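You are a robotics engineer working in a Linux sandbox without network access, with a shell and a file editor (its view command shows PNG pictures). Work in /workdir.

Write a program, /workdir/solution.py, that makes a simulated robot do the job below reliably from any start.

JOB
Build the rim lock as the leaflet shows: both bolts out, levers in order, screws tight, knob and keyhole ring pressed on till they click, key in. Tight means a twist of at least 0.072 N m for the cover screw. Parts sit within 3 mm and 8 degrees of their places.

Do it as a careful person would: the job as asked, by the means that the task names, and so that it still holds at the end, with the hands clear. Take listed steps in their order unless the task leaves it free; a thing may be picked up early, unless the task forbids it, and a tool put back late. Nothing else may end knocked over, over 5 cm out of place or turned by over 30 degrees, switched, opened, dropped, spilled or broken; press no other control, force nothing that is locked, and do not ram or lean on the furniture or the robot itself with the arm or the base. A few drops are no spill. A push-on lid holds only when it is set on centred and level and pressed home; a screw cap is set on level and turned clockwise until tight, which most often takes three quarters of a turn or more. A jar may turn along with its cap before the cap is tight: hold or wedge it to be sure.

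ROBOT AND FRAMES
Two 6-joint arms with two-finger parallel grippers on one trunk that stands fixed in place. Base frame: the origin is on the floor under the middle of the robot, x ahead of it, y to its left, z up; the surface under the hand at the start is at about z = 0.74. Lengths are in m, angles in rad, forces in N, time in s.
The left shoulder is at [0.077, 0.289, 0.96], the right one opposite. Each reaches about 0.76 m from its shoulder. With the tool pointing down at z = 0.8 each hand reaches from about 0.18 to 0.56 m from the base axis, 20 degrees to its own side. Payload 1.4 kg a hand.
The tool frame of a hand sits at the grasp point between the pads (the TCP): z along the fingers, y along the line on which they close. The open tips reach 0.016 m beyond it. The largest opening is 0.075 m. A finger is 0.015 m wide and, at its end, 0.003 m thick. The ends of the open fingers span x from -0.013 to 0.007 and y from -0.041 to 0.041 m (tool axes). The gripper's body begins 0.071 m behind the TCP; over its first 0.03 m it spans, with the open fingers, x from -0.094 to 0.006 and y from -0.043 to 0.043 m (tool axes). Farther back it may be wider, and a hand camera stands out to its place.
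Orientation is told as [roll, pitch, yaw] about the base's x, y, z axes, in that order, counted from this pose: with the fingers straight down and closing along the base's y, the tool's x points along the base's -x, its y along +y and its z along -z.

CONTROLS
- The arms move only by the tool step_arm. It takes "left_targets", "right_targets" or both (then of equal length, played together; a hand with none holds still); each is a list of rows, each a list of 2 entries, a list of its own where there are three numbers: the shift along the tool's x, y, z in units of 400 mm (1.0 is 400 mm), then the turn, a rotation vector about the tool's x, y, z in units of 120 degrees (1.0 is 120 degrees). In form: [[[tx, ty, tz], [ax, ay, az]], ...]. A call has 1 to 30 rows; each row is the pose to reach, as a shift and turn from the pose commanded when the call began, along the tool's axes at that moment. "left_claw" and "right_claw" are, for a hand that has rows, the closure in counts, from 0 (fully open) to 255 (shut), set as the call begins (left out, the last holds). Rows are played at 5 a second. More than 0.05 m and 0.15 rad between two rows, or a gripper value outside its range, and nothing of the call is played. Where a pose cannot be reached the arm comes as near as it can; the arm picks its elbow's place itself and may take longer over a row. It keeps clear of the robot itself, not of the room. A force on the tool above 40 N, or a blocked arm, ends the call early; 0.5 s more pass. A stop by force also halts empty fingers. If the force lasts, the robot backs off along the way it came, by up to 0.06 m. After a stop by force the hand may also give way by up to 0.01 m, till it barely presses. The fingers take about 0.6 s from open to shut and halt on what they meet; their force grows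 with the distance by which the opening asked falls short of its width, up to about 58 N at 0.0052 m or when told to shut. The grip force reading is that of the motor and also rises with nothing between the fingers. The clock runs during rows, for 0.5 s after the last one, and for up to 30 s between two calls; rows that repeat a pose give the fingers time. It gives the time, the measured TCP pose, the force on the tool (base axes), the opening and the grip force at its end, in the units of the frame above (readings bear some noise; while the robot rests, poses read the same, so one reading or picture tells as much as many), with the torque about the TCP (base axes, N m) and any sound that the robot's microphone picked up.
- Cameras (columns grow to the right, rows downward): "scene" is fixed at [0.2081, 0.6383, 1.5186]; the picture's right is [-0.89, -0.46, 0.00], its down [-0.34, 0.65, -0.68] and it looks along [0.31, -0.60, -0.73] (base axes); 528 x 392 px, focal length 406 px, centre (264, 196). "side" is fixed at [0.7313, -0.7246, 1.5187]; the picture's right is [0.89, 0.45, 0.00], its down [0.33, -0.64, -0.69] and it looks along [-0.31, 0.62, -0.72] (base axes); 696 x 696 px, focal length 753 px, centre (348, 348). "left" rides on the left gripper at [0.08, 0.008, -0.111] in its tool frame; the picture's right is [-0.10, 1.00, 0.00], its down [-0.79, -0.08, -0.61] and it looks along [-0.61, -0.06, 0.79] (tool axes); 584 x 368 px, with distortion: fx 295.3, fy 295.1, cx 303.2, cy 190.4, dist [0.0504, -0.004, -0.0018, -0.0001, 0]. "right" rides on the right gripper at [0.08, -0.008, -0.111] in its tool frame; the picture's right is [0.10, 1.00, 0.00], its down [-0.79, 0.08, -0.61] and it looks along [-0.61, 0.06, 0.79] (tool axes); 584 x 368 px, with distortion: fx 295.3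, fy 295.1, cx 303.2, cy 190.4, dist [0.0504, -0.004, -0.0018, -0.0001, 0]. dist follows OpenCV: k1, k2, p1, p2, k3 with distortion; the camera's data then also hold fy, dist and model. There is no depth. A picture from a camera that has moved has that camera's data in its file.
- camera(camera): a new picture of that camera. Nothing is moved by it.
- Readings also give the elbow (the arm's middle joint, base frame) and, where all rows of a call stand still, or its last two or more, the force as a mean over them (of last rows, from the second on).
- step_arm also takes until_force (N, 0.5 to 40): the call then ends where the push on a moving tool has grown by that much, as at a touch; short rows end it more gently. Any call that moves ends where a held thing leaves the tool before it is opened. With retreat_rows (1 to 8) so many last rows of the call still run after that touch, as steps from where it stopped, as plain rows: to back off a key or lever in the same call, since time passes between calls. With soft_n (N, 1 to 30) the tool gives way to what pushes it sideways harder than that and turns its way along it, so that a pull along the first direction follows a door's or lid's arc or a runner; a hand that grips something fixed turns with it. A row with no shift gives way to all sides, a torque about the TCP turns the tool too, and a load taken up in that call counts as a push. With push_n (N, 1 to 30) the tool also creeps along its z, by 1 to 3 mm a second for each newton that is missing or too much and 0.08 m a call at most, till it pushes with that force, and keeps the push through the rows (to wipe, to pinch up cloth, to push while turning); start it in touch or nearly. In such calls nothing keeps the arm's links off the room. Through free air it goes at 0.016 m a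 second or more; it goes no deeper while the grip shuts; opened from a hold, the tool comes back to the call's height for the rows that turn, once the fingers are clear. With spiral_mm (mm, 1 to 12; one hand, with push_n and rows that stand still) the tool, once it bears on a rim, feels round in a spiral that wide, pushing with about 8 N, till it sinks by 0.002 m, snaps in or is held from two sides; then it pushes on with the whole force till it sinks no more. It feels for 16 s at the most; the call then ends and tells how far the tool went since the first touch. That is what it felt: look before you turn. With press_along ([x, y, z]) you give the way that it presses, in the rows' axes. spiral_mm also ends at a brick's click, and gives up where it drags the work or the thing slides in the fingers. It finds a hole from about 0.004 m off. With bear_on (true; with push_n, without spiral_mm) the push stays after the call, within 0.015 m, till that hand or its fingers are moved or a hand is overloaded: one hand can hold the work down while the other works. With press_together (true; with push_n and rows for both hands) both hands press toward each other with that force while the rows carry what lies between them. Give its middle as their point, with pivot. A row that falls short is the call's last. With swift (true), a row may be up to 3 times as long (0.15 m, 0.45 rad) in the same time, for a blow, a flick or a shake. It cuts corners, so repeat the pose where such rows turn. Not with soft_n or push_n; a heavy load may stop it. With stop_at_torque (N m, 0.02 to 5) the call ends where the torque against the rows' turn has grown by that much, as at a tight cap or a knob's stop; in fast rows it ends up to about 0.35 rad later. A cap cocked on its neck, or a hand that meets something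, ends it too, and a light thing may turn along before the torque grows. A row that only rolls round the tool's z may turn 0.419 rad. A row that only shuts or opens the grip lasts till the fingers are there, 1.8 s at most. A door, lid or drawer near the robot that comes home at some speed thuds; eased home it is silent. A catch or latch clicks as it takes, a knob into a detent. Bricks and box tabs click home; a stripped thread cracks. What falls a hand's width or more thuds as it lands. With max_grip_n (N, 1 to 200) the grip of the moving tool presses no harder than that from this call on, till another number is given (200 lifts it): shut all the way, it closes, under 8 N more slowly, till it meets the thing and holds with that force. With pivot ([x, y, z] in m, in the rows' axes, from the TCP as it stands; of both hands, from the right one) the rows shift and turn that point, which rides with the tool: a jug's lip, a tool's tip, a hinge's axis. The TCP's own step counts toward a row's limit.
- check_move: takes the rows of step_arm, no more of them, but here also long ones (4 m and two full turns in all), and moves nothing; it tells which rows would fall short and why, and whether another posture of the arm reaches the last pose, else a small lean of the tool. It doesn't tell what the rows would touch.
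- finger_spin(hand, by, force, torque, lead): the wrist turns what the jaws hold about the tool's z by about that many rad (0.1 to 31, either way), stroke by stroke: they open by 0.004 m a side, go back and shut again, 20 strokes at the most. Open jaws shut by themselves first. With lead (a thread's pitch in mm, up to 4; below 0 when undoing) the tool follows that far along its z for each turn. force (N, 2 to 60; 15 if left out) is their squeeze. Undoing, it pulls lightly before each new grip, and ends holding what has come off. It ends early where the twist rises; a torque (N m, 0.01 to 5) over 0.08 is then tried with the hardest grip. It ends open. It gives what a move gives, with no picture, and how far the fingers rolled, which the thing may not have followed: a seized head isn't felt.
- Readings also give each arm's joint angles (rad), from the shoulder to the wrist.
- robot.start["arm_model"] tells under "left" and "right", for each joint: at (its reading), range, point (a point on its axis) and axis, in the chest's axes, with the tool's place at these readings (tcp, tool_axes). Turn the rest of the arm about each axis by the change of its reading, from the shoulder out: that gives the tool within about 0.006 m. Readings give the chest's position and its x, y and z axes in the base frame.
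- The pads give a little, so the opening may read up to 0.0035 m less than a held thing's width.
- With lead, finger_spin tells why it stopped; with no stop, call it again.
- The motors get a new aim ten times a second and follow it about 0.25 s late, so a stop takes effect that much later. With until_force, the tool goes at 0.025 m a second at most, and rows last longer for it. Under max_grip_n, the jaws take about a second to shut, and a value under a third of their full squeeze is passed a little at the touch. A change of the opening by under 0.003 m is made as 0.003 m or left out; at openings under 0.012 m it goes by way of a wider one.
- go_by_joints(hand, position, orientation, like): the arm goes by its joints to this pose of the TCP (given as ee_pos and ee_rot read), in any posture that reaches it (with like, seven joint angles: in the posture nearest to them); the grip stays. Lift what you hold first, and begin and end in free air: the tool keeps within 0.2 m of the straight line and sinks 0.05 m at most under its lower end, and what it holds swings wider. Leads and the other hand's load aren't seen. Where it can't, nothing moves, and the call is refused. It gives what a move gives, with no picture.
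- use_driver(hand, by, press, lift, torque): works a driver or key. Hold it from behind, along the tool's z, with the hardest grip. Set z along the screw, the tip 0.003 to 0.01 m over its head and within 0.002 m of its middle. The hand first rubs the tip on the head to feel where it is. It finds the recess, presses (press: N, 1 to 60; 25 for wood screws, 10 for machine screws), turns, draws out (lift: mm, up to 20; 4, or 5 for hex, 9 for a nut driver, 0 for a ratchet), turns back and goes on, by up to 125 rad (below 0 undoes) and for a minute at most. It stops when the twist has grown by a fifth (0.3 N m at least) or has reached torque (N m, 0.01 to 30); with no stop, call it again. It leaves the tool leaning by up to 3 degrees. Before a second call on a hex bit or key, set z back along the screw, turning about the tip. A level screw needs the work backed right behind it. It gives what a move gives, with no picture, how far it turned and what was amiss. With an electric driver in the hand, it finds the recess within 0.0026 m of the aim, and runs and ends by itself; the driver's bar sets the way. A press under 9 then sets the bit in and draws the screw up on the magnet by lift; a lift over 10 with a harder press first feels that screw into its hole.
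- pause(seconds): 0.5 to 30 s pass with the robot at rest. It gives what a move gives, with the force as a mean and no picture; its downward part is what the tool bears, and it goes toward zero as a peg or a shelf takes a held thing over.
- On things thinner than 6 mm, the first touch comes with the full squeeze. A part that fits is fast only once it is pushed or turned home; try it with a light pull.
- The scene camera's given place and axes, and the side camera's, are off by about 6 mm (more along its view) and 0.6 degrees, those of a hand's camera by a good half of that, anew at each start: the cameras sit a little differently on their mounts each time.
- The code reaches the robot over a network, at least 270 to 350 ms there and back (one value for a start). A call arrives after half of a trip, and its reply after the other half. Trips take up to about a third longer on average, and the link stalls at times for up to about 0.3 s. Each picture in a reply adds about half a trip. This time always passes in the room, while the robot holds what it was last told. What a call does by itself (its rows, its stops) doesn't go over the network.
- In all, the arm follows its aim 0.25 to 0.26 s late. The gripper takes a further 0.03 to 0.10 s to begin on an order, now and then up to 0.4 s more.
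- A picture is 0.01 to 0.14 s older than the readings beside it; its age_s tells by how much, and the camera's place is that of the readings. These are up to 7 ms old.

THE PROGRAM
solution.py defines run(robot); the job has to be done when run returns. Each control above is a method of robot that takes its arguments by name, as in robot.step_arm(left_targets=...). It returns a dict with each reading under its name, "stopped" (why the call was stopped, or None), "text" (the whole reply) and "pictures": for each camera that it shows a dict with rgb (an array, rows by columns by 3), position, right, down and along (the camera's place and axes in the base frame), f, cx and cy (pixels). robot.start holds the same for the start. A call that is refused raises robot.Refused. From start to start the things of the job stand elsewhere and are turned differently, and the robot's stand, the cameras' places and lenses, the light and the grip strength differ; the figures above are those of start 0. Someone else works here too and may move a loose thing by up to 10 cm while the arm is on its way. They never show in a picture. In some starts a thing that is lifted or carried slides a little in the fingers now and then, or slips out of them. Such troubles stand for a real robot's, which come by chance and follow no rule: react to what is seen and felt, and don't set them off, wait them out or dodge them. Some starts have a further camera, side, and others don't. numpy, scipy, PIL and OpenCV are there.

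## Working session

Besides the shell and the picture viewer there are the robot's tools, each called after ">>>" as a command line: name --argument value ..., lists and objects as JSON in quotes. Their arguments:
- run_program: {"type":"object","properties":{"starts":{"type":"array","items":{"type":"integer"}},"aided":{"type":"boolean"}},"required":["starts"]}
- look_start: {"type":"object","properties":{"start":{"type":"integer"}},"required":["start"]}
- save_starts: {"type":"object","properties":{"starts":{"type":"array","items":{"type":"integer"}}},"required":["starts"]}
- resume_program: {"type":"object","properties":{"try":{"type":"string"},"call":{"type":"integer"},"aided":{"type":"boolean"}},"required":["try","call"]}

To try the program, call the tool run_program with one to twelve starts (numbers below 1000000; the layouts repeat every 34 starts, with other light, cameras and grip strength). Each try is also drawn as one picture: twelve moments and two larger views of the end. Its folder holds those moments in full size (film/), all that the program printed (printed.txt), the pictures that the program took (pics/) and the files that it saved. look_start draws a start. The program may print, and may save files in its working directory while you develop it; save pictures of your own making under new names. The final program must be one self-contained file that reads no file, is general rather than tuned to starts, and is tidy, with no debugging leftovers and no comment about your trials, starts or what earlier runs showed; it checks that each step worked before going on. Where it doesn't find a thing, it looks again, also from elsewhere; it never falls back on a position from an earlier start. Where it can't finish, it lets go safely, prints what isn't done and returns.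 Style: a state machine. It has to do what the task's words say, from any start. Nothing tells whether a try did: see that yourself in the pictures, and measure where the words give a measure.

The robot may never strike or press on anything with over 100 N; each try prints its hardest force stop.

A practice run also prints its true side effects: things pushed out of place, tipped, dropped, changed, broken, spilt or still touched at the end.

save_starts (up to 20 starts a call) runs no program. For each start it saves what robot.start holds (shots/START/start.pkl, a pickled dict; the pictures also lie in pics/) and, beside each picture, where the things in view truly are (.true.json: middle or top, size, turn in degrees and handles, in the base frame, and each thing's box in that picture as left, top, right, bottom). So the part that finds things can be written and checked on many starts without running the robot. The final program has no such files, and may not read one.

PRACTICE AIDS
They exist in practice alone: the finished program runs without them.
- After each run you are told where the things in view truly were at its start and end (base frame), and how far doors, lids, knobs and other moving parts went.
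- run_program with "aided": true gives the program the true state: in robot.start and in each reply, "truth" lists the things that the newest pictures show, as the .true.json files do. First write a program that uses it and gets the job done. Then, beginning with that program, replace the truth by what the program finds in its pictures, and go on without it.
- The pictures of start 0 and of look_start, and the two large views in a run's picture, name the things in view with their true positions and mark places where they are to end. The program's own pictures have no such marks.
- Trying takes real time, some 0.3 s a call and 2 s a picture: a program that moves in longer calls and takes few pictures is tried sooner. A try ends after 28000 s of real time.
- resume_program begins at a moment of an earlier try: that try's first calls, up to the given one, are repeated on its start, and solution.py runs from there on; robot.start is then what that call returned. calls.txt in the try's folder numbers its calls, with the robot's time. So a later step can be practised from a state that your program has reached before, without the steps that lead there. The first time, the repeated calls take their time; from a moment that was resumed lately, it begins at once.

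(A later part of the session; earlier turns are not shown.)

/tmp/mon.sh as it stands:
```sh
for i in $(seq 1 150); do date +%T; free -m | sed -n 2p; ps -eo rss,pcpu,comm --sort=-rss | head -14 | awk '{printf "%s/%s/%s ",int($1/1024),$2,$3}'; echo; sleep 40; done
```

>>> run_program --starts '[119,120,123,125,126,130,132,133]'

```text
start 119: the program ran to its end; ended at 1655 s after 633 calls; force stops 0; side effects: none; picture: runs/046_start119/film.png
truly, at the start (base frame, m): brass deadbolt middle [0.234, 0.178, 0.749], turned -83.0 degrees; red lock lever middle [0.479, 0.041, 0.755], turned -90.0 degrees; yellow lock lever middle [0.305, 0.041, 0.755], turned -90.0 degrees; green lock lever middle [0.537, 0.041, 0.755], turned -90.0 degrees; blue lock lever middle [0.421, 0.041, 0.755], turned -90.0 degrees; white lock lever middle [0.363, 0.041, 0.755], turned -90.0 degrees; bevelled brass bolt middle [0.274, -0.144, 0.748], turned -112.0 degrees; latch spring middle [0.508, -0.218, 0.746], turned -35.0 degrees; brass follower middle [0.526, -0.281, 0.749], turned -173.0 degrees; black lock cover middle [0.441, -0.394, 0.76], turned 20.0 degrees; square spindle middle [0.465, 0.183, 0.771], turned -90.0 degrees; brass knob rose middle [0.473, 0.342, 0.744], turned -81.0 degrees; long bit key middle [0.324, 0.252, 0.743], turned 62.0 degrees; cover screw middle [0.333, 0.166, 0.743], turned 165.0 degrees; cover screw middle [0.608, 0.103, 0.744], turned -127.0 degrees; white china knob middle [0.6, -0.121, 0.764], turned 105.0 degrees
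truly, at the end (base frame, m): brass deadbolt middle [0.234, 0.178, 0.749], turned -83.0 degrees; red lock lever middle [0.479, 0.041, 0.755], turned -90.0 degrees; yellow lock lever middle [0.305, 0.041, 0.755], turned -90.0 degrees; green lock lever middle [0.537, 0.041, 0.755], turned -90.0 degrees; blue lock lever middle [0.421, 0.041, 0.755], turned -90.0 degrees; white lock lever middle [0.363, 0.041, 0.755], turned -90.0 degrees; bevelled brass bolt middle [0.274, -0.144, 0.748], turned -112.0 degrees; latch spring middle [0.508, -0.218, 0.746], turned -35.0 degrees; brass follower middle [0.443, -0.194, 0.761], turned -94.0 degrees; black lock cover middle [0.414, -0.15, 0.778], turned -90.0 degrees; square spindle middle [0.432, -0.193, 0.779], turned -94.0 degrees; brass knob rose middle [0.432, -0.193, 0.778], turned -110.0 degrees; long bit key middle [0.378, -0.142, 0.795], turned -90.0 degrees; cover screw middle [0.372, -0.092, 0.773], turned 135.0 degrees; cover screw middle [0.385, -0.21, 0.773], turned -61.0 degrees; white china knob middle [0.432, -0.193, 0.81], turned -106.0 degrees
check: the rose is not seen in its place
calls 633 sim 1654 real 2480 fitted 17

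start 120: the program ran to its end; ended at 1602 s after 633 calls; force stops 0; side effects: none; picture: runs/046_start120/film.png
truly, at the start (base frame, m): brass deadbolt middle [0.361, -0.162, 0.749], turned -147.0 degrees; red lock lever middle [0.535, -0.012, 0.755], turned -94.0 degrees; yellow lock lever middle [0.361, 0.0, 0.755], turned -94.0 degrees; green lock lever middle [0.593, -0.017, 0.755], turned -94.0 degrees; blue lock lever middle [0.477, -0.008, 0.755], turned -94.0 degrees; white lock lever middle [0.419, -0.004, 0.755], turned -94.0 degrees; bevelled brass bolt middle [0.349, -0.305, 0.748], turned 70.0 degrees; latch spring middle [0.609, -0.161, 0.746], turned -52.0 degrees; brass follower middle [0.339, -0.423, 0.749], turned 126.0 degrees; black lock cover middle [0.542, -0.403, 0.761], turned -83.0 degrees; square spindle middle [0.61, 0.125, 0.771], turned -90.0 degrees; brass knob rose middle [0.52, 0.173, 0.744], turned 180.0 degrees; long bit key middle [0.69, 0.109, 0.743], turned -33.0 degrees; cover screw middle [0.428, 0.083, 0.744], turned -178.0 degrees; cover screw middle [0.478, -0.095, 0.747], turned 35.0 degrees; white china knob middle [0.567, 0.34, 0.764], turned -110.0 degrees
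truly, at the end (base frame, m): brass deadbolt middle [0.361, -0.162, 0.749], turned -147.0 degrees; red lock lever middle [0.535, -0.012, 0.755], turned -94.0 degrees; yellow lock lever middle [0.361, 0.0, 0.755], turned -94.0 degrees; green lock lever middle [0.593, -0.017, 0.755], turned -94.0 degrees; blue lock lever middle [0.477, -0.008, 0.755], turned -94.0 degrees; white lock lever middle [0.419, -0.004, 0.755], turned -94.0 degrees; bevelled brass bolt middle [0.349, -0.305, 0.748], turned 70.0 degrees; latch spring middle [0.609, -0.161, 0.746], turned -52.0 degrees; brass follower middle [0.544, -0.244, 0.761], turned -90.0 degrees; black lock cover middle [0.515, -0.2, 0.778], turned -90.0 degrees; square spindle middle [0.61, 0.125, 0.771], turned -90.0 degrees; brass knob rose middle [0.519, 0.175, 0.744], turned 179.0 degrees; long bit key middle [0.69, 0.109, 0.743], turned -33.0 degrees; cover screw middle [0.485, -0.26, 0.773], turned 78.0 degrees; cover screw middle [0.314, 0.0, 0.743], turned 41.0 degrees; white china knob middle [0.567, 0.34, 0.764], turned -110.0 degrees
check: the follower is not seen in its place
pick: the fingers missed the second screw
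fit: the second screw sits badly in the fingers
hand_over: the fingers missed the second screw
put_back: there is no place to set the second screw down
put_back: there is no place to set the second screw down
put_back: there is no place to set the second screw down
put_back: there is no place to set the second screw down
put_back: there is no place to set the second screw down
put_back: there is no place to set the second screw down
put_back: there is no place to set the second screw down
put_back: there is no place to set the second screw down
put_back: there is no place to set the second screw down
put_back: there is no place to set the second screw down
put_back: there is no place to set the second screw down
Not done: second screw, spindle, rose, keyhole ring, knob, key
calls 633 sim 1602 real 1845 fitted 11

start 123: the program ran to its end; ended at 1722 s after 668 calls; force stops 0; side effects: none; picture: runs/046_start123/film.png
truly, at the start (base frame, m): brass deadbolt middle [0.569, -0.226, 0.749], turned -91.0 degrees; red lock lever middle [0.469, -0.052, 0.755], turned -92.0 degrees; yellow lock lever middle [0.295, -0.046, 0.755], turned -92.0 degrees; green lock lever middle [0.527, -0.055, 0.755], turned -92.0 degrees; blue lock lever middle [0.411, -0.05, 0.755], turned -92.0 degrees; white lock lever middle [0.353, -0.048, 0.755], turned -92.0 degrees; bevelled brass bolt middle [0.282, -0.229, 0.748], turned 65.0 degrees; latch spring middle [0.239, -0.419, 0.746], turned -17.0 degrees; brass follower middle [0.326, -0.4, 0.749], turned -48.0 degrees; black lock cover middle [0.553, -0.439, 0.761], turned -87.0 degrees; square spindle middle [0.502, 0.115, 0.771], turned -100.0 degrees; brass knob rose middle [0.415, 0.157, 0.744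], turned 60.0 degrees; long bit key middle [0.611, 0.161, 0.743], turned 33.0 degrees; cover screw middle [0.485, 0.263, 0.744], turned -131.0 degrees; cover screw middle [0.323, 0.051, 0.744], turned 133.0 degrees; white china knob middle [0.749, 0.062, 0.764], turned 71.0 degrees
truly, at the end (base frame, m): brass deadbolt middle [0.569, -0.226, 0.749], turned -91.0 degrees; red lock lever middle [0.469, -0.052, 0.755], turned -92.0 degrees; yellow lock lever middle [0.295, -0.046, 0.755], turned -92.0 degrees; green lock lever middle [0.527, -0.055, 0.755], turned -92.0 degrees; blue lock lever middle [0.411, -0.05, 0.755], turned -92.0 degrees; white lock lever middle [0.353, -0.048, 0.755], turned -92.0 degrees; bevelled brass bolt middle [0.282, -0.229, 0.748], turned 65.0 degrees; latch spring middle [0.239, -0.419, 0.746], turned -17.0 degrees; brass follower middle [0.444, -0.245, 0.761], turned -91.0 degrees; black lock cover middle [0.415, -0.2, 0.778], turned -90.0 degrees; square spindle middle [0.433, -0.244, 0.779], turned -91.0 degrees; brass knob rose middle [0.433, -0.244, 0.778], turned 35.0 degrees; long bit key middle [0.378, -0.192, 0.795], turned -89.0 degrees; cover screw middle [0.385, -0.259, 0.773], turned -77.0 degrees; cover screw middle [0.372, -0.141, 0.773], turned 135.0 degrees; white china knob middle [0.433, -0.244, 0.81], turned 147.0 degrees
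check: the follower is not seen in its place
calls 668 sim 1722 real 2311 fitted 17

start 125: the program ran to its end; ended at 2604 s after 1048 calls; force stops 1, the hardest at 40 N; side effects: none; picture: runs/046_start125/film.png
truly, at the start (base frame, m): brass deadbolt middle [0.342, 0.028, 0.749], turned -5.0 degrees; red lock lever middle [0.529, 0.118, 0.755], turned -87.0 degrees; yellow lock lever middle [0.355, 0.11, 0.755], turned -87.0 degrees; green lock lever middle [0.587, 0.121, 0.755], turned -87.0 degrees; blue lock lever middle [0.471, 0.116, 0.755], turned -87.0 degrees; white lock lever middle [0.413, 0.113, 0.755], turned -87.0 degrees; bevelled brass bolt middle [0.372, -0.326, 0.748], turned -135.0 degrees; latch spring middle [0.43, -0.22, 0.746], turned 70.0 degrees; brass follower middle [0.41, -0.17, 0.749], turned 108.0 degrees; black lock cover middle [0.572, -0.219, 0.759], turned 173.0 degrees; square spindle middle [0.579, 0.248, 0.771], turned -79.0 degrees; brass knob rose middle [0.77, 0.309, 0.744], turned 28.0 degrees; long bit key middle [0.415, -0.039, 0.747], turned 73.0 degrees; cover screw middle [0.561, 0.43, 0.744], turned -122.0 degrees; cover screw middle [0.661, 0.403, 0.744], turned -108.0 degrees; white china knob middle [0.479, 0.288, 0.764], turned 67.0 degrees
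truly, at the end (base frame, m): brass deadbolt middle [0.342, 0.028, 0.749], turned -5.0 degrees; red lock lever middle [0.529, 0.118, 0.755], turned -87.0 degrees; yellow lock lever middle [0.355, 0.11, 0.755], turned -87.0 degrees; green lock lever middle [0.587, 0.121, 0.755], turned -87.0 degrees; blue lock lever middle [0.471, 0.116, 0.755], turned -87.0 degrees; white lock lever middle [0.413, 0.113, 0.755], turned -87.0 degrees; bevelled brass bolt middle [0.372, -0.326, 0.748], turned -135.0 degrees; latch spring middle [0.43, -0.22, 0.746], turned 70.0 degrees; brass follower middle [0.544, -0.094, 0.761], turned -94.0 degrees; black lock cover middle [0.515, -0.049, 0.778], turned -90.0 degrees; square spindle middle [0.533, -0.093, 0.779], turned -94.0 degrees; brass knob rose middle [0.533, -0.093, 0.778], turned -10.0 degrees; long bit key middle [0.415, -0.039, 0.747], turned 73.0 degrees; cover screw middle [0.472, 0.009, 0.773], turned 168.0 degrees; white china knob middle [0.533, -0.093, 0.81], turned 52.0 degrees; brass keyhole ring middle [0.478, -0.041, 0.778], turned 153.0 degrees
pick: the fingers missed the key
pick: the fingers missed the key
pick: the fingers missed the key
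pick: the fingers missed the key
pick: the fingers missed the key
pick: the fingers missed the key
pick: the key is not where it was
pick: the fingers missed the key
pick: the fingers missed the key
pick: the fingers missed the key
pick: the fingers missed the key
calls 1048 sim 2603 real 2917 fitted 16

start 126: the program ran to its end; ended at 2252 s after 855 calls; force stops 0; side effects: none; picture: runs/046_start126/film.png
truly, at the start (base frame, m): brass deadbolt middle [0.269, -0.218, 0.749], turned -89.0 degrees; red lock lever middle [0.419, 0.064, 0.755], turned -92.0 degrees; yellow lock lever middle [0.245, 0.068, 0.755], turned -92.0 degrees; green lock lever middle [0.477, 0.062, 0.755], turned -92.0 degrees; blue lock lever middle [0.361, 0.065, 0.755], turned -92.0 degrees; white lock lever middle [0.303, 0.067, 0.755], turned -92.0 degrees; bevelled brass bolt middle [0.241, -0.371, 0.748], turned 179.0 degrees; latch spring middle [0.255, -0.095, 0.746], turned 52.0 degrees; brass follower middle [0.209, -0.189, 0.749], turned 40.0 degrees; black lock cover middle [0.45, -0.308, 0.76], turned 39.0 degrees; square spindle middle [0.451, 0.2, 0.771], turned -92.0 degrees; brass knob rose middle [0.508, -0.13, 0.744], turned 100.0 degrees; long bit key middle [0.562, 0.276, 0.743], turned 146.0 degrees; cover screw middle [0.681, 0.101, 0.744], turned 129.0 degrees; white china knob middle [0.385, 0.366, 0.764], turned 158.0 degrees; brass keyhole ring middle [0.264, -0.434, 0.744], turned 48.0 degrees
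truly, at the end (base frame, m): brass deadbolt middle [0.269, -0.218, 0.749], turned -89.0 degrees; red lock lever middle [0.419, 0.064, 0.755], turned -92.0 degrees; yellow lock lever middle [0.245, 0.068, 0.755], turned -92.0 degrees; green lock lever middle [0.477, 0.062, 0.755], turned -92.0 degrees; blue lock lever middle [0.361, 0.065, 0.755], turned -92.0 degrees; white lock lever middle [0.303, 0.067, 0.755], turned -92.0 degrees; bevelled brass bolt middle [0.241, -0.371, 0.748], turned 179.0 degrees; latch spring middle [0.255, -0.095, 0.746], turned 52.0 degrees; brass follower middle [0.393, -0.144, 0.761], turned -87.0 degrees; black lock cover middle [0.365, -0.1, 0.778], turned -90.0 degrees; square spindle middle [0.383, -0.144, 0.779], turned -177.0 degrees; brass knob rose middle [0.384, -0.145, 0.778], turned 112.0 degrees; long bit key middle [0.329, -0.094, 0.795], turned -89.0 degrees; cover screw middle [0.335, -0.16, 0.773], turned -60.0 degrees; cover screw middle [0.322, -0.042, 0.773], turned 96.0 degrees; white china knob middle [0.383, -0.144, 0.81], turned -54.0 degrees
fit: a pose is out of the left arm's reach
fit: the spindle would not go in
pick: the spindle is not where it was
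pick: stopped in row 6 (right hand): the held thing left the tool; the commanded pose is now the measured one
fit: the key would not go in
calls 855 sim 2252 real 3254 fitted 17

start 130: the program ran to its end; ended at 2348 s after 890 calls; force stops 0; side effects: none; picture: runs/046_start130/film.png
truly, at the start (base frame, m): brass deadbolt middle [0.35, 0.202, 0.749], turned -83.0 degrees; red lock lever middle [0.603, 0.09, 0.755], turned -90.0 degrees; yellow lock lever middle [0.429, 0.09, 0.755], turned -90.0 degrees; green lock lever middle [0.661, 0.09, 0.755], turned -90.0 degrees; blue lock lever middle [0.545, 0.09, 0.755], turned -90.0 degrees; white lock lever middle [0.487, 0.09, 0.755], turned -90.0 degrees; bevelled brass bolt middle [0.445, -0.233, 0.748], turned 3.0 degrees; latch spring middle [0.521, -0.428, 0.746], turned 18.0 degrees; brass follower middle [0.418, -0.319, 0.749], turned 123.0 degrees; black lock cover middle [0.626, -0.314, 0.761], turned -161.0 degrees; square spindle middle [0.548, 0.215, 0.771], turned -88.0 degrees; brass knob rose middle [0.786, 0.159, 0.744], turned -14.0 degrees; long bit key middle [0.445, 0.171, 0.743], turned -91.0 degrees; cover screw middle [0.644, -0.032, 0.744], turned 97.0 degrees; cover screw middle [0.486, 0.343, 0.744], turned 111.0 degrees; white china knob middle [0.439, 0.265, 0.764], turned 141.0 degrees
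truly, at the end (base frame, m): brass deadbolt middle [0.35, 0.202, 0.749], turned -83.0 degrees; red lock lever middle [0.603, 0.09, 0.755], turned -90.0 degrees; yellow lock lever middle [0.429, 0.09, 0.755], turned -90.0 degrees; green lock lever middle [0.661, 0.09, 0.755], turned -90.0 degrees; blue lock lever middle [0.545, 0.09, 0.755], turned -90.0 degrees; white lock lever middle [0.487, 0.09, 0.755], turned -90.0 degrees; bevelled brass bolt middle [0.445, -0.233, 0.748], turned 3.0 degrees; latch spring middle [0.521, -0.428, 0.746], turned 18.0 degrees; brass follower middle [0.544, -0.145, 0.761], turned -93.0 degrees; black lock cover middle [0.514, -0.1, 0.778], turned -90.0 degrees; square spindle middle [0.532, -0.145, 0.779], turned -3.0 degrees; brass knob rose middle [0.532, -0.145, 0.778], turned -80.0 degrees; long bit key middle [0.477, -0.092, 0.795], turned -91.0 degrees; cover screw middle [0.484, -0.16, 0.773], turned 69.0 degrees; cover screw middle [0.472, -0.048, 0.776], turned 149.0 degrees; white china knob middle [0.532, -0.145, 0.81], turned 50.0 degrees
pick: the fingers missed the first screw
fit: the spindle would not go in
fit: the spindle would not go in
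calls 890 sim 2348 real 3423 fitted 17

start 132: the program ran to its end; ended at 2029 s after 828 calls; force stops 0; side effects: none; picture: runs/046_start132/film.png
truly, at the start (base frame, m): brass deadbolt middle [0.365, -0.076, 0.749], turned 40.0 degrees; red lock lever middle [0.567, 0.067, 0.755], turned -94.0 degrees; yellow lock lever middle [0.394, 0.079, 0.755], turned -94.0 degrees; green lock lever middle [0.625, 0.063, 0.755], turned -94.0 degrees; blue lock lever middle [0.51, 0.071, 0.755], turned -94.0 degrees; white lock lever middle [0.452, 0.075, 0.755], turned -94.0 degrees; bevelled brass bolt middle [0.514, -0.222, 0.748], turned 176.0 degrees; latch spring middle [0.621, -0.175, 0.746], turned -87.0 degrees; brass follower middle [0.371, -0.283, 0.749], turned -128.0 degrees; black lock cover middle [0.568, -0.344, 0.761], turned -91.0 degrees; square spindle middle [0.617, 0.223, 0.771], turned -94.0 degrees; brass knob rose middle [0.757, 0.223, 0.744], turned 103.0 degrees; long bit key middle [0.456, 0.297, 0.743], turned -82.0 degrees; cover screw middle [0.541, 0.261, 0.744], turned 74.0 degrees; cover screw middle [0.491, 0.345, 0.744], turned 148.0 degrees; white china knob middle [0.63, 0.381, 0.764], turned 113.0 degrees
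truly, at the end (base frame, m): brass deadbolt middle [0.365, -0.076, 0.749], turned 40.0 degrees; red lock lever middle [0.567, 0.067, 0.755], turned -94.0 degrees; yellow lock lever middle [0.394, 0.079, 0.755], turned -94.0 degrees; green lock lever middle [0.625, 0.063, 0.755], turned -94.0 degrees; blue lock lever middle [0.51, 0.071, 0.755], turned -94.0 degrees; white lock lever middle [0.452, 0.075, 0.755], turned -94.0 degrees; bevelled brass bolt middle [0.514, -0.222, 0.748], turned 176.0 degrees; latch spring middle [0.621, -0.175, 0.746], turned -87.0 degrees; black lock cover middle [0.514, -0.1, 0.778], turned -90.0 degrees; square spindle middle [0.532, -0.144, 0.779], turned -89.0 degrees; brass knob rose middle [0.533, -0.144, 0.778], turned 59.0 degrees; long bit key middle [0.477, -0.09, 0.795], turned -89.0 degrees; cover screw middle [0.485, -0.16, 0.773], turned -74.0 degrees; cover screw middle [0.472, -0.042, 0.773], turned 153.0 degrees; white china knob middle [0.532, -0.144, 0.81], turned 55.0 degrees; brass keyhole ring middle [0.477, -0.092, 0.778], turned 86.0 degrees
check: the follower is not seen in its place
check: the follower is not seen in its place
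pick: the second screw is not in the fingers as it should be
pick: the fingers missed the second screw
calls 828 sim 2028 real 2581 fitted 17

start 133: the program ran to its end; ended at 2203 s after 839 calls; force stops 0; side effects: none; picture: runs/046_start133/film.png
truly, at the start (base frame, m): brass deadbolt middle [0.267, -0.085, 0.749], turned -43.0 degrees; red lock lever middle [0.5, 0.185, 0.755], turned -89.0 degrees; yellow lock lever middle [0.326, 0.182, 0.755], turned -89.0 degrees; green lock lever middle [0.558, 0.186, 0.755], turned -89.0 degrees; blue lock lever middle [0.442, 0.184, 0.755], turned -89.0 degrees; white lock lever middle [0.384, 0.183, 0.755], turned -89.0 degrees; bevelled brass bolt middle [0.325, -0.237, 0.748], turned -98.0 degrees; latch spring middle [0.312, 0.1, 0.746], turned 35.0 degrees; brass follower middle [0.512, -0.064, 0.749], turned -126.0 degrees; black lock cover middle [0.423, -0.192, 0.761], turned 93.0 degrees; square spindle middle [0.602, 0.341, 0.771], turned -55.0 degrees; brass knob rose middle [0.377, 0.323, 0.744], turned 94.0 degrees; long bit key middle [0.608, -0.017, 0.743], turned 74.0 degrees; cover screw middle [0.296, 0.348, 0.743], turned -160.0 degrees; cover screw middle [0.571, 0.089, 0.744], turned -48.0 degrees; white china knob middle [0.419, 0.393, 0.764], turned 5.0 degrees
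truly, at the end (base frame, m): brass deadbolt middle [0.267, -0.085, 0.749], turned -43.0 degrees; red lock lever middle [0.5, 0.185, 0.755], turned -89.0 degrees; yellow lock lever middle [0.326, 0.182, 0.755], turned -89.0 degrees; green lock lever middle [0.558, 0.186, 0.755], turned -89.0 degrees; blue lock lever middle [0.442, 0.184, 0.755], turned -89.0 degrees; white lock lever middle [0.384, 0.183, 0.755], turned -89.0 degrees; bevelled brass bolt middle [0.325, -0.237, 0.748], turned -98.0 degrees; latch spring middle [0.312, 0.1, 0.746], turned 35.0 degrees; brass follower middle [0.444, -0.044, 0.761], turned -94.0 degrees; black lock cover middle [0.415, 0.0, 0.778], turned -90.0 degrees; square spindle middle [0.433, -0.043, 0.779], turned -4.0 degrees; brass knob rose middle [0.433, -0.043, 0.778], turned -131.0 degrees; long bit key middle [0.38, 0.008, 0.795], turned -88.0 degrees; cover screw middle [0.372, 0.058, 0.773], turned -65.0 degrees; cover screw middle [0.385, -0.06, 0.773], turned -125.0 degrees; white china knob middle [0.433, -0.043, 0.81], turned 112.0 degrees
pick: the fingers missed the second screw
fit: the spindle would not go in
pick: the fingers missed the spindle
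fit: the key would not go in
calls 839 sim 2203 real 3297 fitted 17
```

```bash
cd /workdir; pkill -f mon.sh; sed -n '28,30p;58,60p;130,132p' /tmp/mon.txt; for s in 119 120 123 125 126 130 132 133; do grep "==" runs/046_start$s/log.txt | tail -1; done; cat tools/story.py | head -30
```

```text
22:10:28
Mem:            3984        2894         914          13         411        1089
0/%CPU/COMMAND 372/14.5/python3.13 371/15.0/python3.13 361/12.0/python3.13 361/12.4/python3.13 359/12.7/python3.13 352/16.0/python3.13 351/12.4/python3.13 350/12.1/python3.13 23/0.4/process_api 17/1.0/python3.13 15/0.2/python3.13 15/0.1/python3.13 15/0.1/python3.13 
22:17:08
Mem:            3984        3026         811          13         382         958
0/%CPU/COMMAND 387/17.7/python3.13 378/17.6/python3.13 372/18.0/python3.13 372/17.4/python3.13 371/17.4/python3.13 371/16.7/python3.13 370/17.6/python3.13 364/16.6/python3.13 23/0.4/process_api 17/1.0/python3.13 15/0.1/python3.13 15/0.1/python3.13 15/0.1/python3.13 
22:33:09
Mem:            3984        3256         693          13         276         728
0/%CPU/COMMAND 441/10.8/python3.13 408/9.0/python3.13 400/8.9/python3.13 395/8.6/python3.13 395/9.8/python3.13 390/9.0/python3.13 384/9.3/python3.13 380/9.1/python3.13 23/0.4/process_api 17/1.0/python3.13 15/0.1/python3.13 15/0.1/python3.13 15/0.1/python3.13 
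 631 1643.7 == finish None (real 2473 s, cpu 160 s, 389 MB)
 622 1574.0 == give_up second screw (real 1826 s, cpu 187 s, 442 MB)
 666 1710.7 == finish None (real 2304 s, cpu 170 s, 384 MB)
1045 2599.0 == recover key (real 2914 s, cpu 225 s, 451 MB)
 853 2241.5 == finish None (real 3247 s, cpu 180 s, 395 MB)
 889 2340.6 == finish None (real 3419 s, cpu 198 s, 401 MB)
 826 2017.7 == finish None (real 2574 s, cpu 184 s, 395 MB)
 837 2194.1 == finish None (real 3291 s, cpu 184 s, 409 MB)
"""story.py RUN…: per part, the time taken and what happened"""
import sys,re,os
for run in sys.argv[1:]:
    L=open(f'/workdir/runs/{os.path.basename(run)}/log.txt').read().split('\n'); print('##',run); part=None; t0=0; notes=[]; tot={}; last=None
    for l in L:
        m=re.match(r' *(\d+) +([\d.]+) (.*)',l)
        if not m: continue
        c,t,s=int(m[1]),float(m[2]),m[3]
        if s.startswith('== '):
            st=s.split()[1]; p=s[4+len(st):s.index(' (real')]
            if last: tot[last[0]]=tot.get(last[0],0)+t-last[1]
            last=(st,t)
            if p!=part:
                if notes!=['direct'] and part: print(' ',part,'%.0f s:'%(t-t0),' '.join(notes))
                part,t0,notes=p,t,[]
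        elif 'plan ' in s and 'cost' in s: notes.append(re.search(r'(direct|relay|handover|drag)',s)[1])
        elif s.startswith('SETBACK'): notes.append('!%d:%s'%(c,re.sub(r"SETBACK (\w+).*Setback\(.(.*).\)",r'\1:\2',s).replace(' is not ',' not ').replace('the ','').replace(part,'')[:34].replace(' ','_')))
    print(' ',part,'%.0f s:'%(t-t0),' '.join(notes)); print('  ',{k:round(v) for k,v in tot.items() if v>20})
```

```bash
cd /workdir && python3 tools/story.py 046_start119 046_start120 046_start123 046_start125 046_start126 046_start130 046_start132 046_start133 | cut -c1-1500
```

```text
## 046_start119
  None 488 s: 
  first screw 176 s: relay direct
  rose 145 s: direct !417:check:_not_seen_in_its_place
  key 248 s: handover
  None 11 s: 
   {'survey': 488, 'pick': 370, 'fit': 412, 'check': 172, 'set_down': 24, 'find': 44, 'press_home': 75, 'hand_over': 53}
## 046_start120
  None 626 s: 
  follower 295 s: direct !244:check:_not_seen_in_its_place relay direct
  first screw 153 s: relay direct
  second screw 453 s: relay !452:pick:fingers_missed_ handover !517:fit:_sits_badly_in_fingers handover !582:hand_over:fingers_missed_ !586:put_back:there_is_no_place_to_set_ !590:put_back:there_is_no_place_to_set_ !594:put_back:there_is_no_place_to_set_ !598:put_back:there_is_no_place_to_set_ !602:put_back:there_is_no_place_to_set_ !606:put_back:there_is_no_place_to_set_ !610:put_back:there_is_no_place_to_set_ !614:put_back:there_is_no_place_to_set_ !618:put_back:there_is_no_place_to_set_ !622:put_back:there_is_no_place_to_set_ !622:put_back:there_is_no_place_to_set_
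   {'survey': 626, 'pick': 316, 'fit': 124, 'check': 64, 'recover': 71, 'find': 178, 'set_down': 60, 'hand_over': 136}
## 046_start123
  None 493 s: 
  follower 192 s: direct !198:check:_not_seen_in_its_place direct
  first screw 170 s: relay direct
  knob 217 s: relay direct
  key 154 s: handover
  None 11 s: 
   {'survey': 493, 'pick': 474, 'fit': 362, 'check': 182, 'find': 30, 'set_down': 44, 'press_home': 69, 'hand_over': 52}
## 046_start125
  None 378 s: 
  first screw 149 s: relay direct
  second screw 162 s: relay direct
  rose 255 s: drag drag drag direct
  key 1088 s: handover !709:pick:fingers_missed_ handover !744:pick:fingers_missed_ handover !780:pick:fingers_missed_ handover !814:pick:fingers_missed_ handover !847:pick:fingers_missed_ handover !881:pick:fingers_missed_ handover !907:pick:_not_where_it_was handover !940:pick:fingers_missed_ handover !975:pick:fingers_missed_ handover !1011:pick:fingers_missed_ handover !1045:pick:fingers_missed_
   {'survey': 378, 'pick': 775, 'fit': 252, 'check': 134, 'set_down': 44, 'drag': 78, 'find': 782, 'press_home': 113, 'recover': 43}
## 046_start126
  None 477 s: 
  first screw 164 s: relay direct
  spindle 474 s: direct !367:fit:a_pose_is_out_of_left_arm's_re direct !434:fit:_would_not_go_in direct !449:pick:_not_where_it_was direct
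  keyhole ring 179 s: direct !561:pick:stopped_in_row_6_(right_hand) direct
  key 463 s: handover !769:fit:_would_not_go_in handover
  None 11 s: 
   {'survey': 477, 'pick': 550, 'fit': 635, 'check': 194, 'set_down': 84, 'find': 103, 'press_home': 79, 'hand_over': 103}
## 046_start130
  None 482 s: 
  first screw 227 s: relay !250:pick:fingers_missed_ relay direct
  second screw 166 s: relay direct
  spindle 514 s: direct !454:fit:_would_not_go_in direct !522:fit:_would_not_go_in direct
  rose 370 s: drag drag drag drag drag direct
  key 150 s: handover
  None 7 s: 
   {'survey': 482, 'pick': 516, 'fit': 631, 'check': 150, 'find': 193, 'set_down': 88, 'drag': 131, 'press_home': 83, 'hand_over': 58}
## 046_start132
  None 482 s: 
  follower 340 s: direct !204:check:_not_seen_in_its_place direct !260:check:_not_seen_in_its_place direct
  first screw 153 s: relay direct
  second screw 256 s: relay direct !461:pick:_not_in_fingers_as_it_should_ direct !482:pick:fingers_missed_ direct
  rose 158 s: drag direct
  key 145 s: handover
  None 11 s: 
   {'survey': 482, 'pick': 574, 'fit': 381, 'check': 207, 'find': 142, 'set_down': 48, 'drag': 28, 'press_home': 80, 'hand_over': 59}
## 046_start133
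  None 492 s: 
  second screw 195 s: direct !295:pick:fingers_missed_ relay direct
  spindle 445 s: direct !438:fit:_would_not_go_in direct !459:pick:fingers_missed_ handover
  key 424 s: handover !757:fit:_would_not_go_in handover
  None 9 s: 
   {'survey': 492, 'pick': 497, 'fit': 631, 'check': 179, 'find': 81, 'set_down': 57, 'hand_over': 154, 'press_home': 89}
```

```bash
cd /workdir && for s in 126 130 133 119 123 125 132; do echo "## $s"; grep -A60 "== fit spindle" runs/046_start$s/log.txt | awk '/== fit spindle/{p=1} /== (check|recover|pick|choose)/{p=0} p' | grep -E "tap|push|SPINDLE" | sed -E 's/ +/ /g; s/rim //; s/swing //; s/track v\[[0-9]+\] SPINDLE score/S/' | cut -d' ' -f4- | tr '\n' ';' | cut -c1-1500; echo; done; grep -h "FOLLOWER" runs/046_start1{26,30,33,19,23,25,32,20}/log.txt | grep "v\[[0-9]*, " | cut -c1-120
```

```text
## 126
S 0.42 moved [0.1 0.2 0.0][0.3 -0.3 0.1];S 0.44 moved [0.1 0.2 -0.0][0.5 -0.4 0.1];S 0.51 moved [0.1 -0.2 -0.0][-0.2 -0.3 -0.2];S 0.41 moved [-0.1 -0.1 -0.0][0.0 -0.1 0.0];tap [0.0 0.0] 33.5 2.0 -> [-1.7 2.0 27.5];push -> [-1.8 -0.6 25.9];push -> [-1.5 -4.1 25.8];tap [-1.2 1.5] 25.8 3.5 -> [-0.7 0.8 25.7];tap [-1.0 1.2] 25.7 5.0 -> [-0.3 0.7 25.5];tap [-2.0 1.8] 25.5 5.0 -> [-1.1 0.5 25.9];S 0.54 moved [0.3 -0.1 -2.2][0.0 -0.8 -0.9];tap [0.2 1.5] 33.5 2.0 -> [-0.9 4.8 27.7];push -> [-1.6 3.5 23.3];push -> [-0.2 0.6 23.4];tap [-0.8 1.5] 23.4 3.5 -> [0.6 0.7 23.4];tap [-0.5 1.5] 23.4 5.0 -> [1.7 1.7 23.2];tap [-1.5 1.5] 23.2 5.0 -> [-0.1 0.6 23.6];S 0.51 moved [-0.2 -0.3 -0.1][-0.3 0.1 0.0];tap [0.8 1.5] 33.5 2.0 -> [0.8 4.6 26.8];push -> [-0.3 2.7 23.3];push -> [0.1 0.1 22.8];tap [0.5 1.5] 22.8 3.5 -> [1.3 0.9 23.3];tap [0.8 1.5] 23.3 5.0 -> [1.9 1.5 23.0];tap [-0.2 1.5] 23.0 5.0 -> [2.3 1.9 22.7];S 0.54 moved [-0.1 -0.3 -0.0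][-0.2 -0.0 -0.1];tap [2.0 1.5] 33.5 2.0 -> [0.9 4.5 26.8];push -> [0.6 2.6 23.3];push -> [1.1 0.1 23.1];tap [0.8 1.5] 23.1 3.5 -> [2.3 0.7 23.1];tap [0.5 1.5] 23.1 5.0 -> [1.5 0.8 22.8];tap [1.5 1.5] 22.8 5.0 -> [2.9 1.8 23.8];S 0.34 moved [-0.0 -0.2 -0.1][1.0 0.0 0.0];S 0.29 moved [-0.1 -0.5 -0.2][0.4 0.2 0.0];tap [0.0 0.0] 33.5 2.0 -> [-0.9 -1.1 28.4];push -> [-0.3 -1.5 20.3];push -> [-0.1 -1.1 16.1];push -> [0.3 0.3 15.5];tap [-0.8 -0.8] 15.5 3.5 -> [-0.6 -1.0 10.7];push -> [-0.9 -1.4 4.5];push -> [-0.8 -1.3 -0.4];

## 130
S 0.40 moved [-0.2 0.5 0.1][0.7 0.1 1.3];S 0.34 moved [-0.1 0.5 0.1][0.6 0.2 0.3];tap [0.0 0.0] 33.5 2.0 -> [0.2 1.1 31.0];push -> [1.5 -2.5 31.1];tap [0.0 0.0] 31.1 3.5 -> [2.2 0.5 31.2];tap [0.0 0.0] 31.2 5.0 -> [1.0 0.2 30.7];tap [-0.2 -0.8] 30.7 5.0 -> [2.0 0.4 31.3];S 0.33 moved [-0.2 0.9 0.1][1.3 0.3 1.0];tap [0.5 1.5] 33.5 2.0 -> [0.6 1.8 30.5];push -> [2.5 -1.3 30.6];tap [0.5 1.5] 30.6 3.5 -> [2.2 3.2 30.1];tap [-1.8 0.5] 30.1 5.0 -> [1.4 1.6 30.7];tap [1.8 -0.8] 30.7 5.0 -> [3.0 -0.1 30.6];S 0.32 moved [-0.3 1.1 0.1][1.6 0.5 1.0];tap [-0.8 -2.2] 33.5 2.0 -> [-0.4 -1.6 31.4];push -> [1.0 -3.3 30.9];tap [-0.8 -2.2] 30.9 3.5 -> [1.2 -1.1 30.7];tap [2.2 1.2] 30.7 5.0 -> [4.0 2.5 30.9];tap [-1.2 2.2] 30.9 5.0 -> [0.6 4.0 30.5];S 0.30 moved [-0.3 1.1 0.1][1.6 0.5 0.7];tap [-2.8 -1.0] 33.5 2.0 -> [-1.9 0.8 30.4];push -> [0.4 -3.0 30.4];tap [-2.8 -1.0] 30.4 3.5 -> [-0.9 1.1 30.9];tap [1.5 -2.5] 30.9 5.0 -> [1.8 -0.6 30.1];tap [0.8 3.2] 30.1 5.0 -> [2.5 3.8 30.9];S 0.11 moved [0.2 0.4 -0.0][1.8 0.4 -0.2];S 0.18 moved [0.9 -0.2 -0.3][-4.1 -2.2 17.3];tap [0.0 0.0] 33.5 2.0 -> [-2.6 -1.0 25.5];push -> [-3.5 -0.1 17.4];push -> [-3.0 1.3 16.8];tap [-1.5 -0.8] 16.8 3.5 -> [-0.4 0.4 16.9];tap [-1.5 -0.8] 16.9 5.0 -> [-0.8 0.4 16.4];tap [-1.5 0.0] 16.4 5.0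 -> [1.1 0.8 16.3];S 0.16 moved [0.7 0.1 0.0][-0.4 -0.7 -0.6];tap [-1.5 -2.2] 33.5 2.0 -> [-2.6 -2.4 29.4];push -> [-3.5 -0.9 20.6];push -> [-3.6 0.9 16.4];push -> [-2.6 0.6 16.7];tap [-1.5 -1.5] 16.7 3.5 -> [-0.4 -0.7 16.3];tap [-1

## 133
S 0.61 moved [0.1 -1.8 -0.1][-1.2 -0.2 -0.6];S 0.58 moved [-0.3 -0.2 -0.1][-0.8 0.1 0.4];tap [0.0 0.0] 33.5 2.0 -> [0.2 3.0 29.6];push -> [-2.1 3.5 22.8];push -> [-1.6 1.2 22.1];tap [0.0 0.0] 22.1 3.5 -> [-1.0 -1.1 22.1];tap [0.0 0.0] 22.1 5.0 -> [-2.5 -0.9 19.9];push -> [-5.0 -2.0 12.7];push -> [-5.9 -4.0 10.1];push -> [-5.4 -7.0 10.1];tap [-0.2 -0.8] 10.1 5.0 -> [-2.0 -4.0 10.5];S 0.62 moved [-0.2 -0.4 -0.1][-0.6 -0.0 0.1];tap [0.5 1.5] 33.5 2.0 -> [0.2 5.0 29.0];push -> [-2.3 4.6 22.2];push -> [-1.3 2.1 22.0];tap [0.2 1.5] 22.0 3.5 -> [-0.8 0.5 21.7];tap [0.0 1.5] 21.7 5.0 -> [-3.6 -0.2 19.4];push -> [-6.1 -1.4 11.4];push -> [-7.3 -4.5 10.0];tap [0.2 2.2] 10.0 5.0 -> [-3.3 -2.0 10.3];S 0.60 moved [-0.1 -0.4 -0.1][-0.7 -0.0 0.1];tap [0.0 0.0] 33.5 2.0 -> [-1.2 3.2 28.1];push -> [-2.4 3.6 22.6];push -> [-2.3 1.6 22.0];tap [-0.8 1.5] 22.0 3.5 -> [-0.7 0.9 22.1];tap [-1.0 1.5] 22.1 5.0 -> [-4.1 0.4 20.4];push -> [-8.8 0.0 11.2];push -> [-8.8 -2.6 10.2];tap [0.0 1.5] 10.2 5.0 -> [-3.4 -2.8 10.5];S 0.58 moved [-0.4 -0.3 -0.1][-0.7 0.1 0.4];tap [-2.2 1.5] 33.5 2.0 -> [-2.7 4.9 28.5];push -> [-4.6 5.2 22.3];push -> [-4.5 2.5 21.9];tap [-1.5 1.5] 21.9 3.5 -> [-1.8 1.6 21.6];tap [-1.5 1.5] 21.6 5.0 -> [-3.0 0.5 21.4];tap [-2.2 1.2] 21.4 5.0 -> [-6.8 1.8 17.8];push -> [-9.8 1.7 10.9];push -> [-9.9 -0.6 9.8];S 0.31 moved [0.5 -1.1 0.3][-1.0 -0.7 -0.2];S 0.31 moved [0.0 -0.9 0.1][-0.9 0.1 -0.2];tap [0.0 0.0] 33.5 2.0 -> [-0.8 -1.8 28.5];push -> [-0.5 -2.5 21.6];push -> [-0.3 -2.5 14.8]

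## 119
S 0.36 moved [-0.2 -0.3 0.7][-1.0 0.7 0.0];S 0.41 moved [-0.3 -0.4 0.7][-1.2 0.5 -0.1];tap [0.0 0.0] 33.5 2.0 -> [-1.0 1.8 29.1];push -> [-0.3 1.1 22.0];push -> [-0.2 1.5 15.9];push -> [-0.3 1.9 8.6];push -> [0.1 1.3 1.7];push -> [0.2 2.1 0.4];

## 123
S 0.45 moved [-0.1 -0.2 0.1][-0.2 0.1 -0.6];S 0.44 moved [-0.1 -0.2 0.1][-0.2 -0.1 -0.5];tap [0.0 0.0] 33.5 2.0 -> [0.5 1.5 28.7];push -> [0.4 1.5 20.9];push -> [1.0 1.0 13.3];push -> [1.0 1.5 5.5];push -> [1.1 1.2 -0.9];

## 125
S 0.45 moved [-0.7 0.3 0.2][0.7 0.8 0.5];S 0.45 moved [-0.8 0.3 0.2][0.9 1.0 0.4];tap [0.0 0.0] 33.5 2.0 -> [0.2 -0.9 32.3];tap [0.0 0.0] 32.3 3.5 -> [2.6 -0.9 28.8];push -> [1.5 -2.4 19.8];push -> [0.9 -3.1 9.8];push -> [1.2 -3.1 3.1];push -> [2.4 -2.1 -1.3];

## 132
S 0.52 moved [-0.4 0.2 1.1][0.7 0.6 -0.3];S 0.50 moved [-0.2 -0.0 1.0][0.4 0.4 -0.4];tap [0.0 0.0] 33.5 2.0 -> [0.4 0.2 32.3];tap [0.0 0.0] 32.3 3.5 -> [1.1 0.3 27.6];push -> [0.4 -1.3 18.4];push -> [0.4 -1.6 9.0];push -> [-0.0 -2.6 0.6];push -> [-0.1 -2.7 -0.8];

 200  571.5    track v[197, 200] FOLLOWER score 0.70 moved [-0.2 -0.1 0.0][1.0 -1.7 -2.0]
 201  566.3    track v[198, 201] FOLLOWER score 0.69 moved [-0.6 -0.3 -0.2][-0.6 0.1 -0.2]
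 208  585.7    track v[205, 208] FOLLOWER score 0.67 moved [-0.1 0.3 -0.1][-0.8 0.3 0.3]
 200  577.3    track v[197, 200] FOLLOWER score 0.70 moved [-0.5 0.6 0.5][0.2 -2.0 2.7]
 198  575.9    track v[195, 198] FOLLOWER score 0.67 moved [3.3 1.6 4.2][3.9 -2.4 -0.6]
 249  685.1    track v[246, 249] FOLLOWER score 0.72 moved [0.5 0.1 0.1][1.6 -1.2 0.1]
 175  461.0    track v[172, 175] FOLLOWER score 0.73 moved [-0.6 0.5 0.1][-1.3 0.1 1.9]
 204  568.3    track v[201, 204] FOLLOWER score 0.70 moved [1.3 1.6 2.5][0.1 2.4 0.5]
 260  694.3    track v[257, 260] FOLLOWER score 0.64 moved [2.0 -0.8 0.6][3.3 7.3 1.8]
 316  821.4    track v[313, 316] FOLLOWER score 0.79 moved [-0.6 -0.0 -0.4][0.7 0.4 0.5]
 244  699.4    track v[241, 244] FOLLOWER score 0.56 moved [1.8 0.3 3.3][-0.2 0.4 0.6]
 337  920.3    track v[334, 337] FOLLOWER score 0.62 moved [0.4 -0.2 -0.1][-1.0 -0.1 0.2]
```

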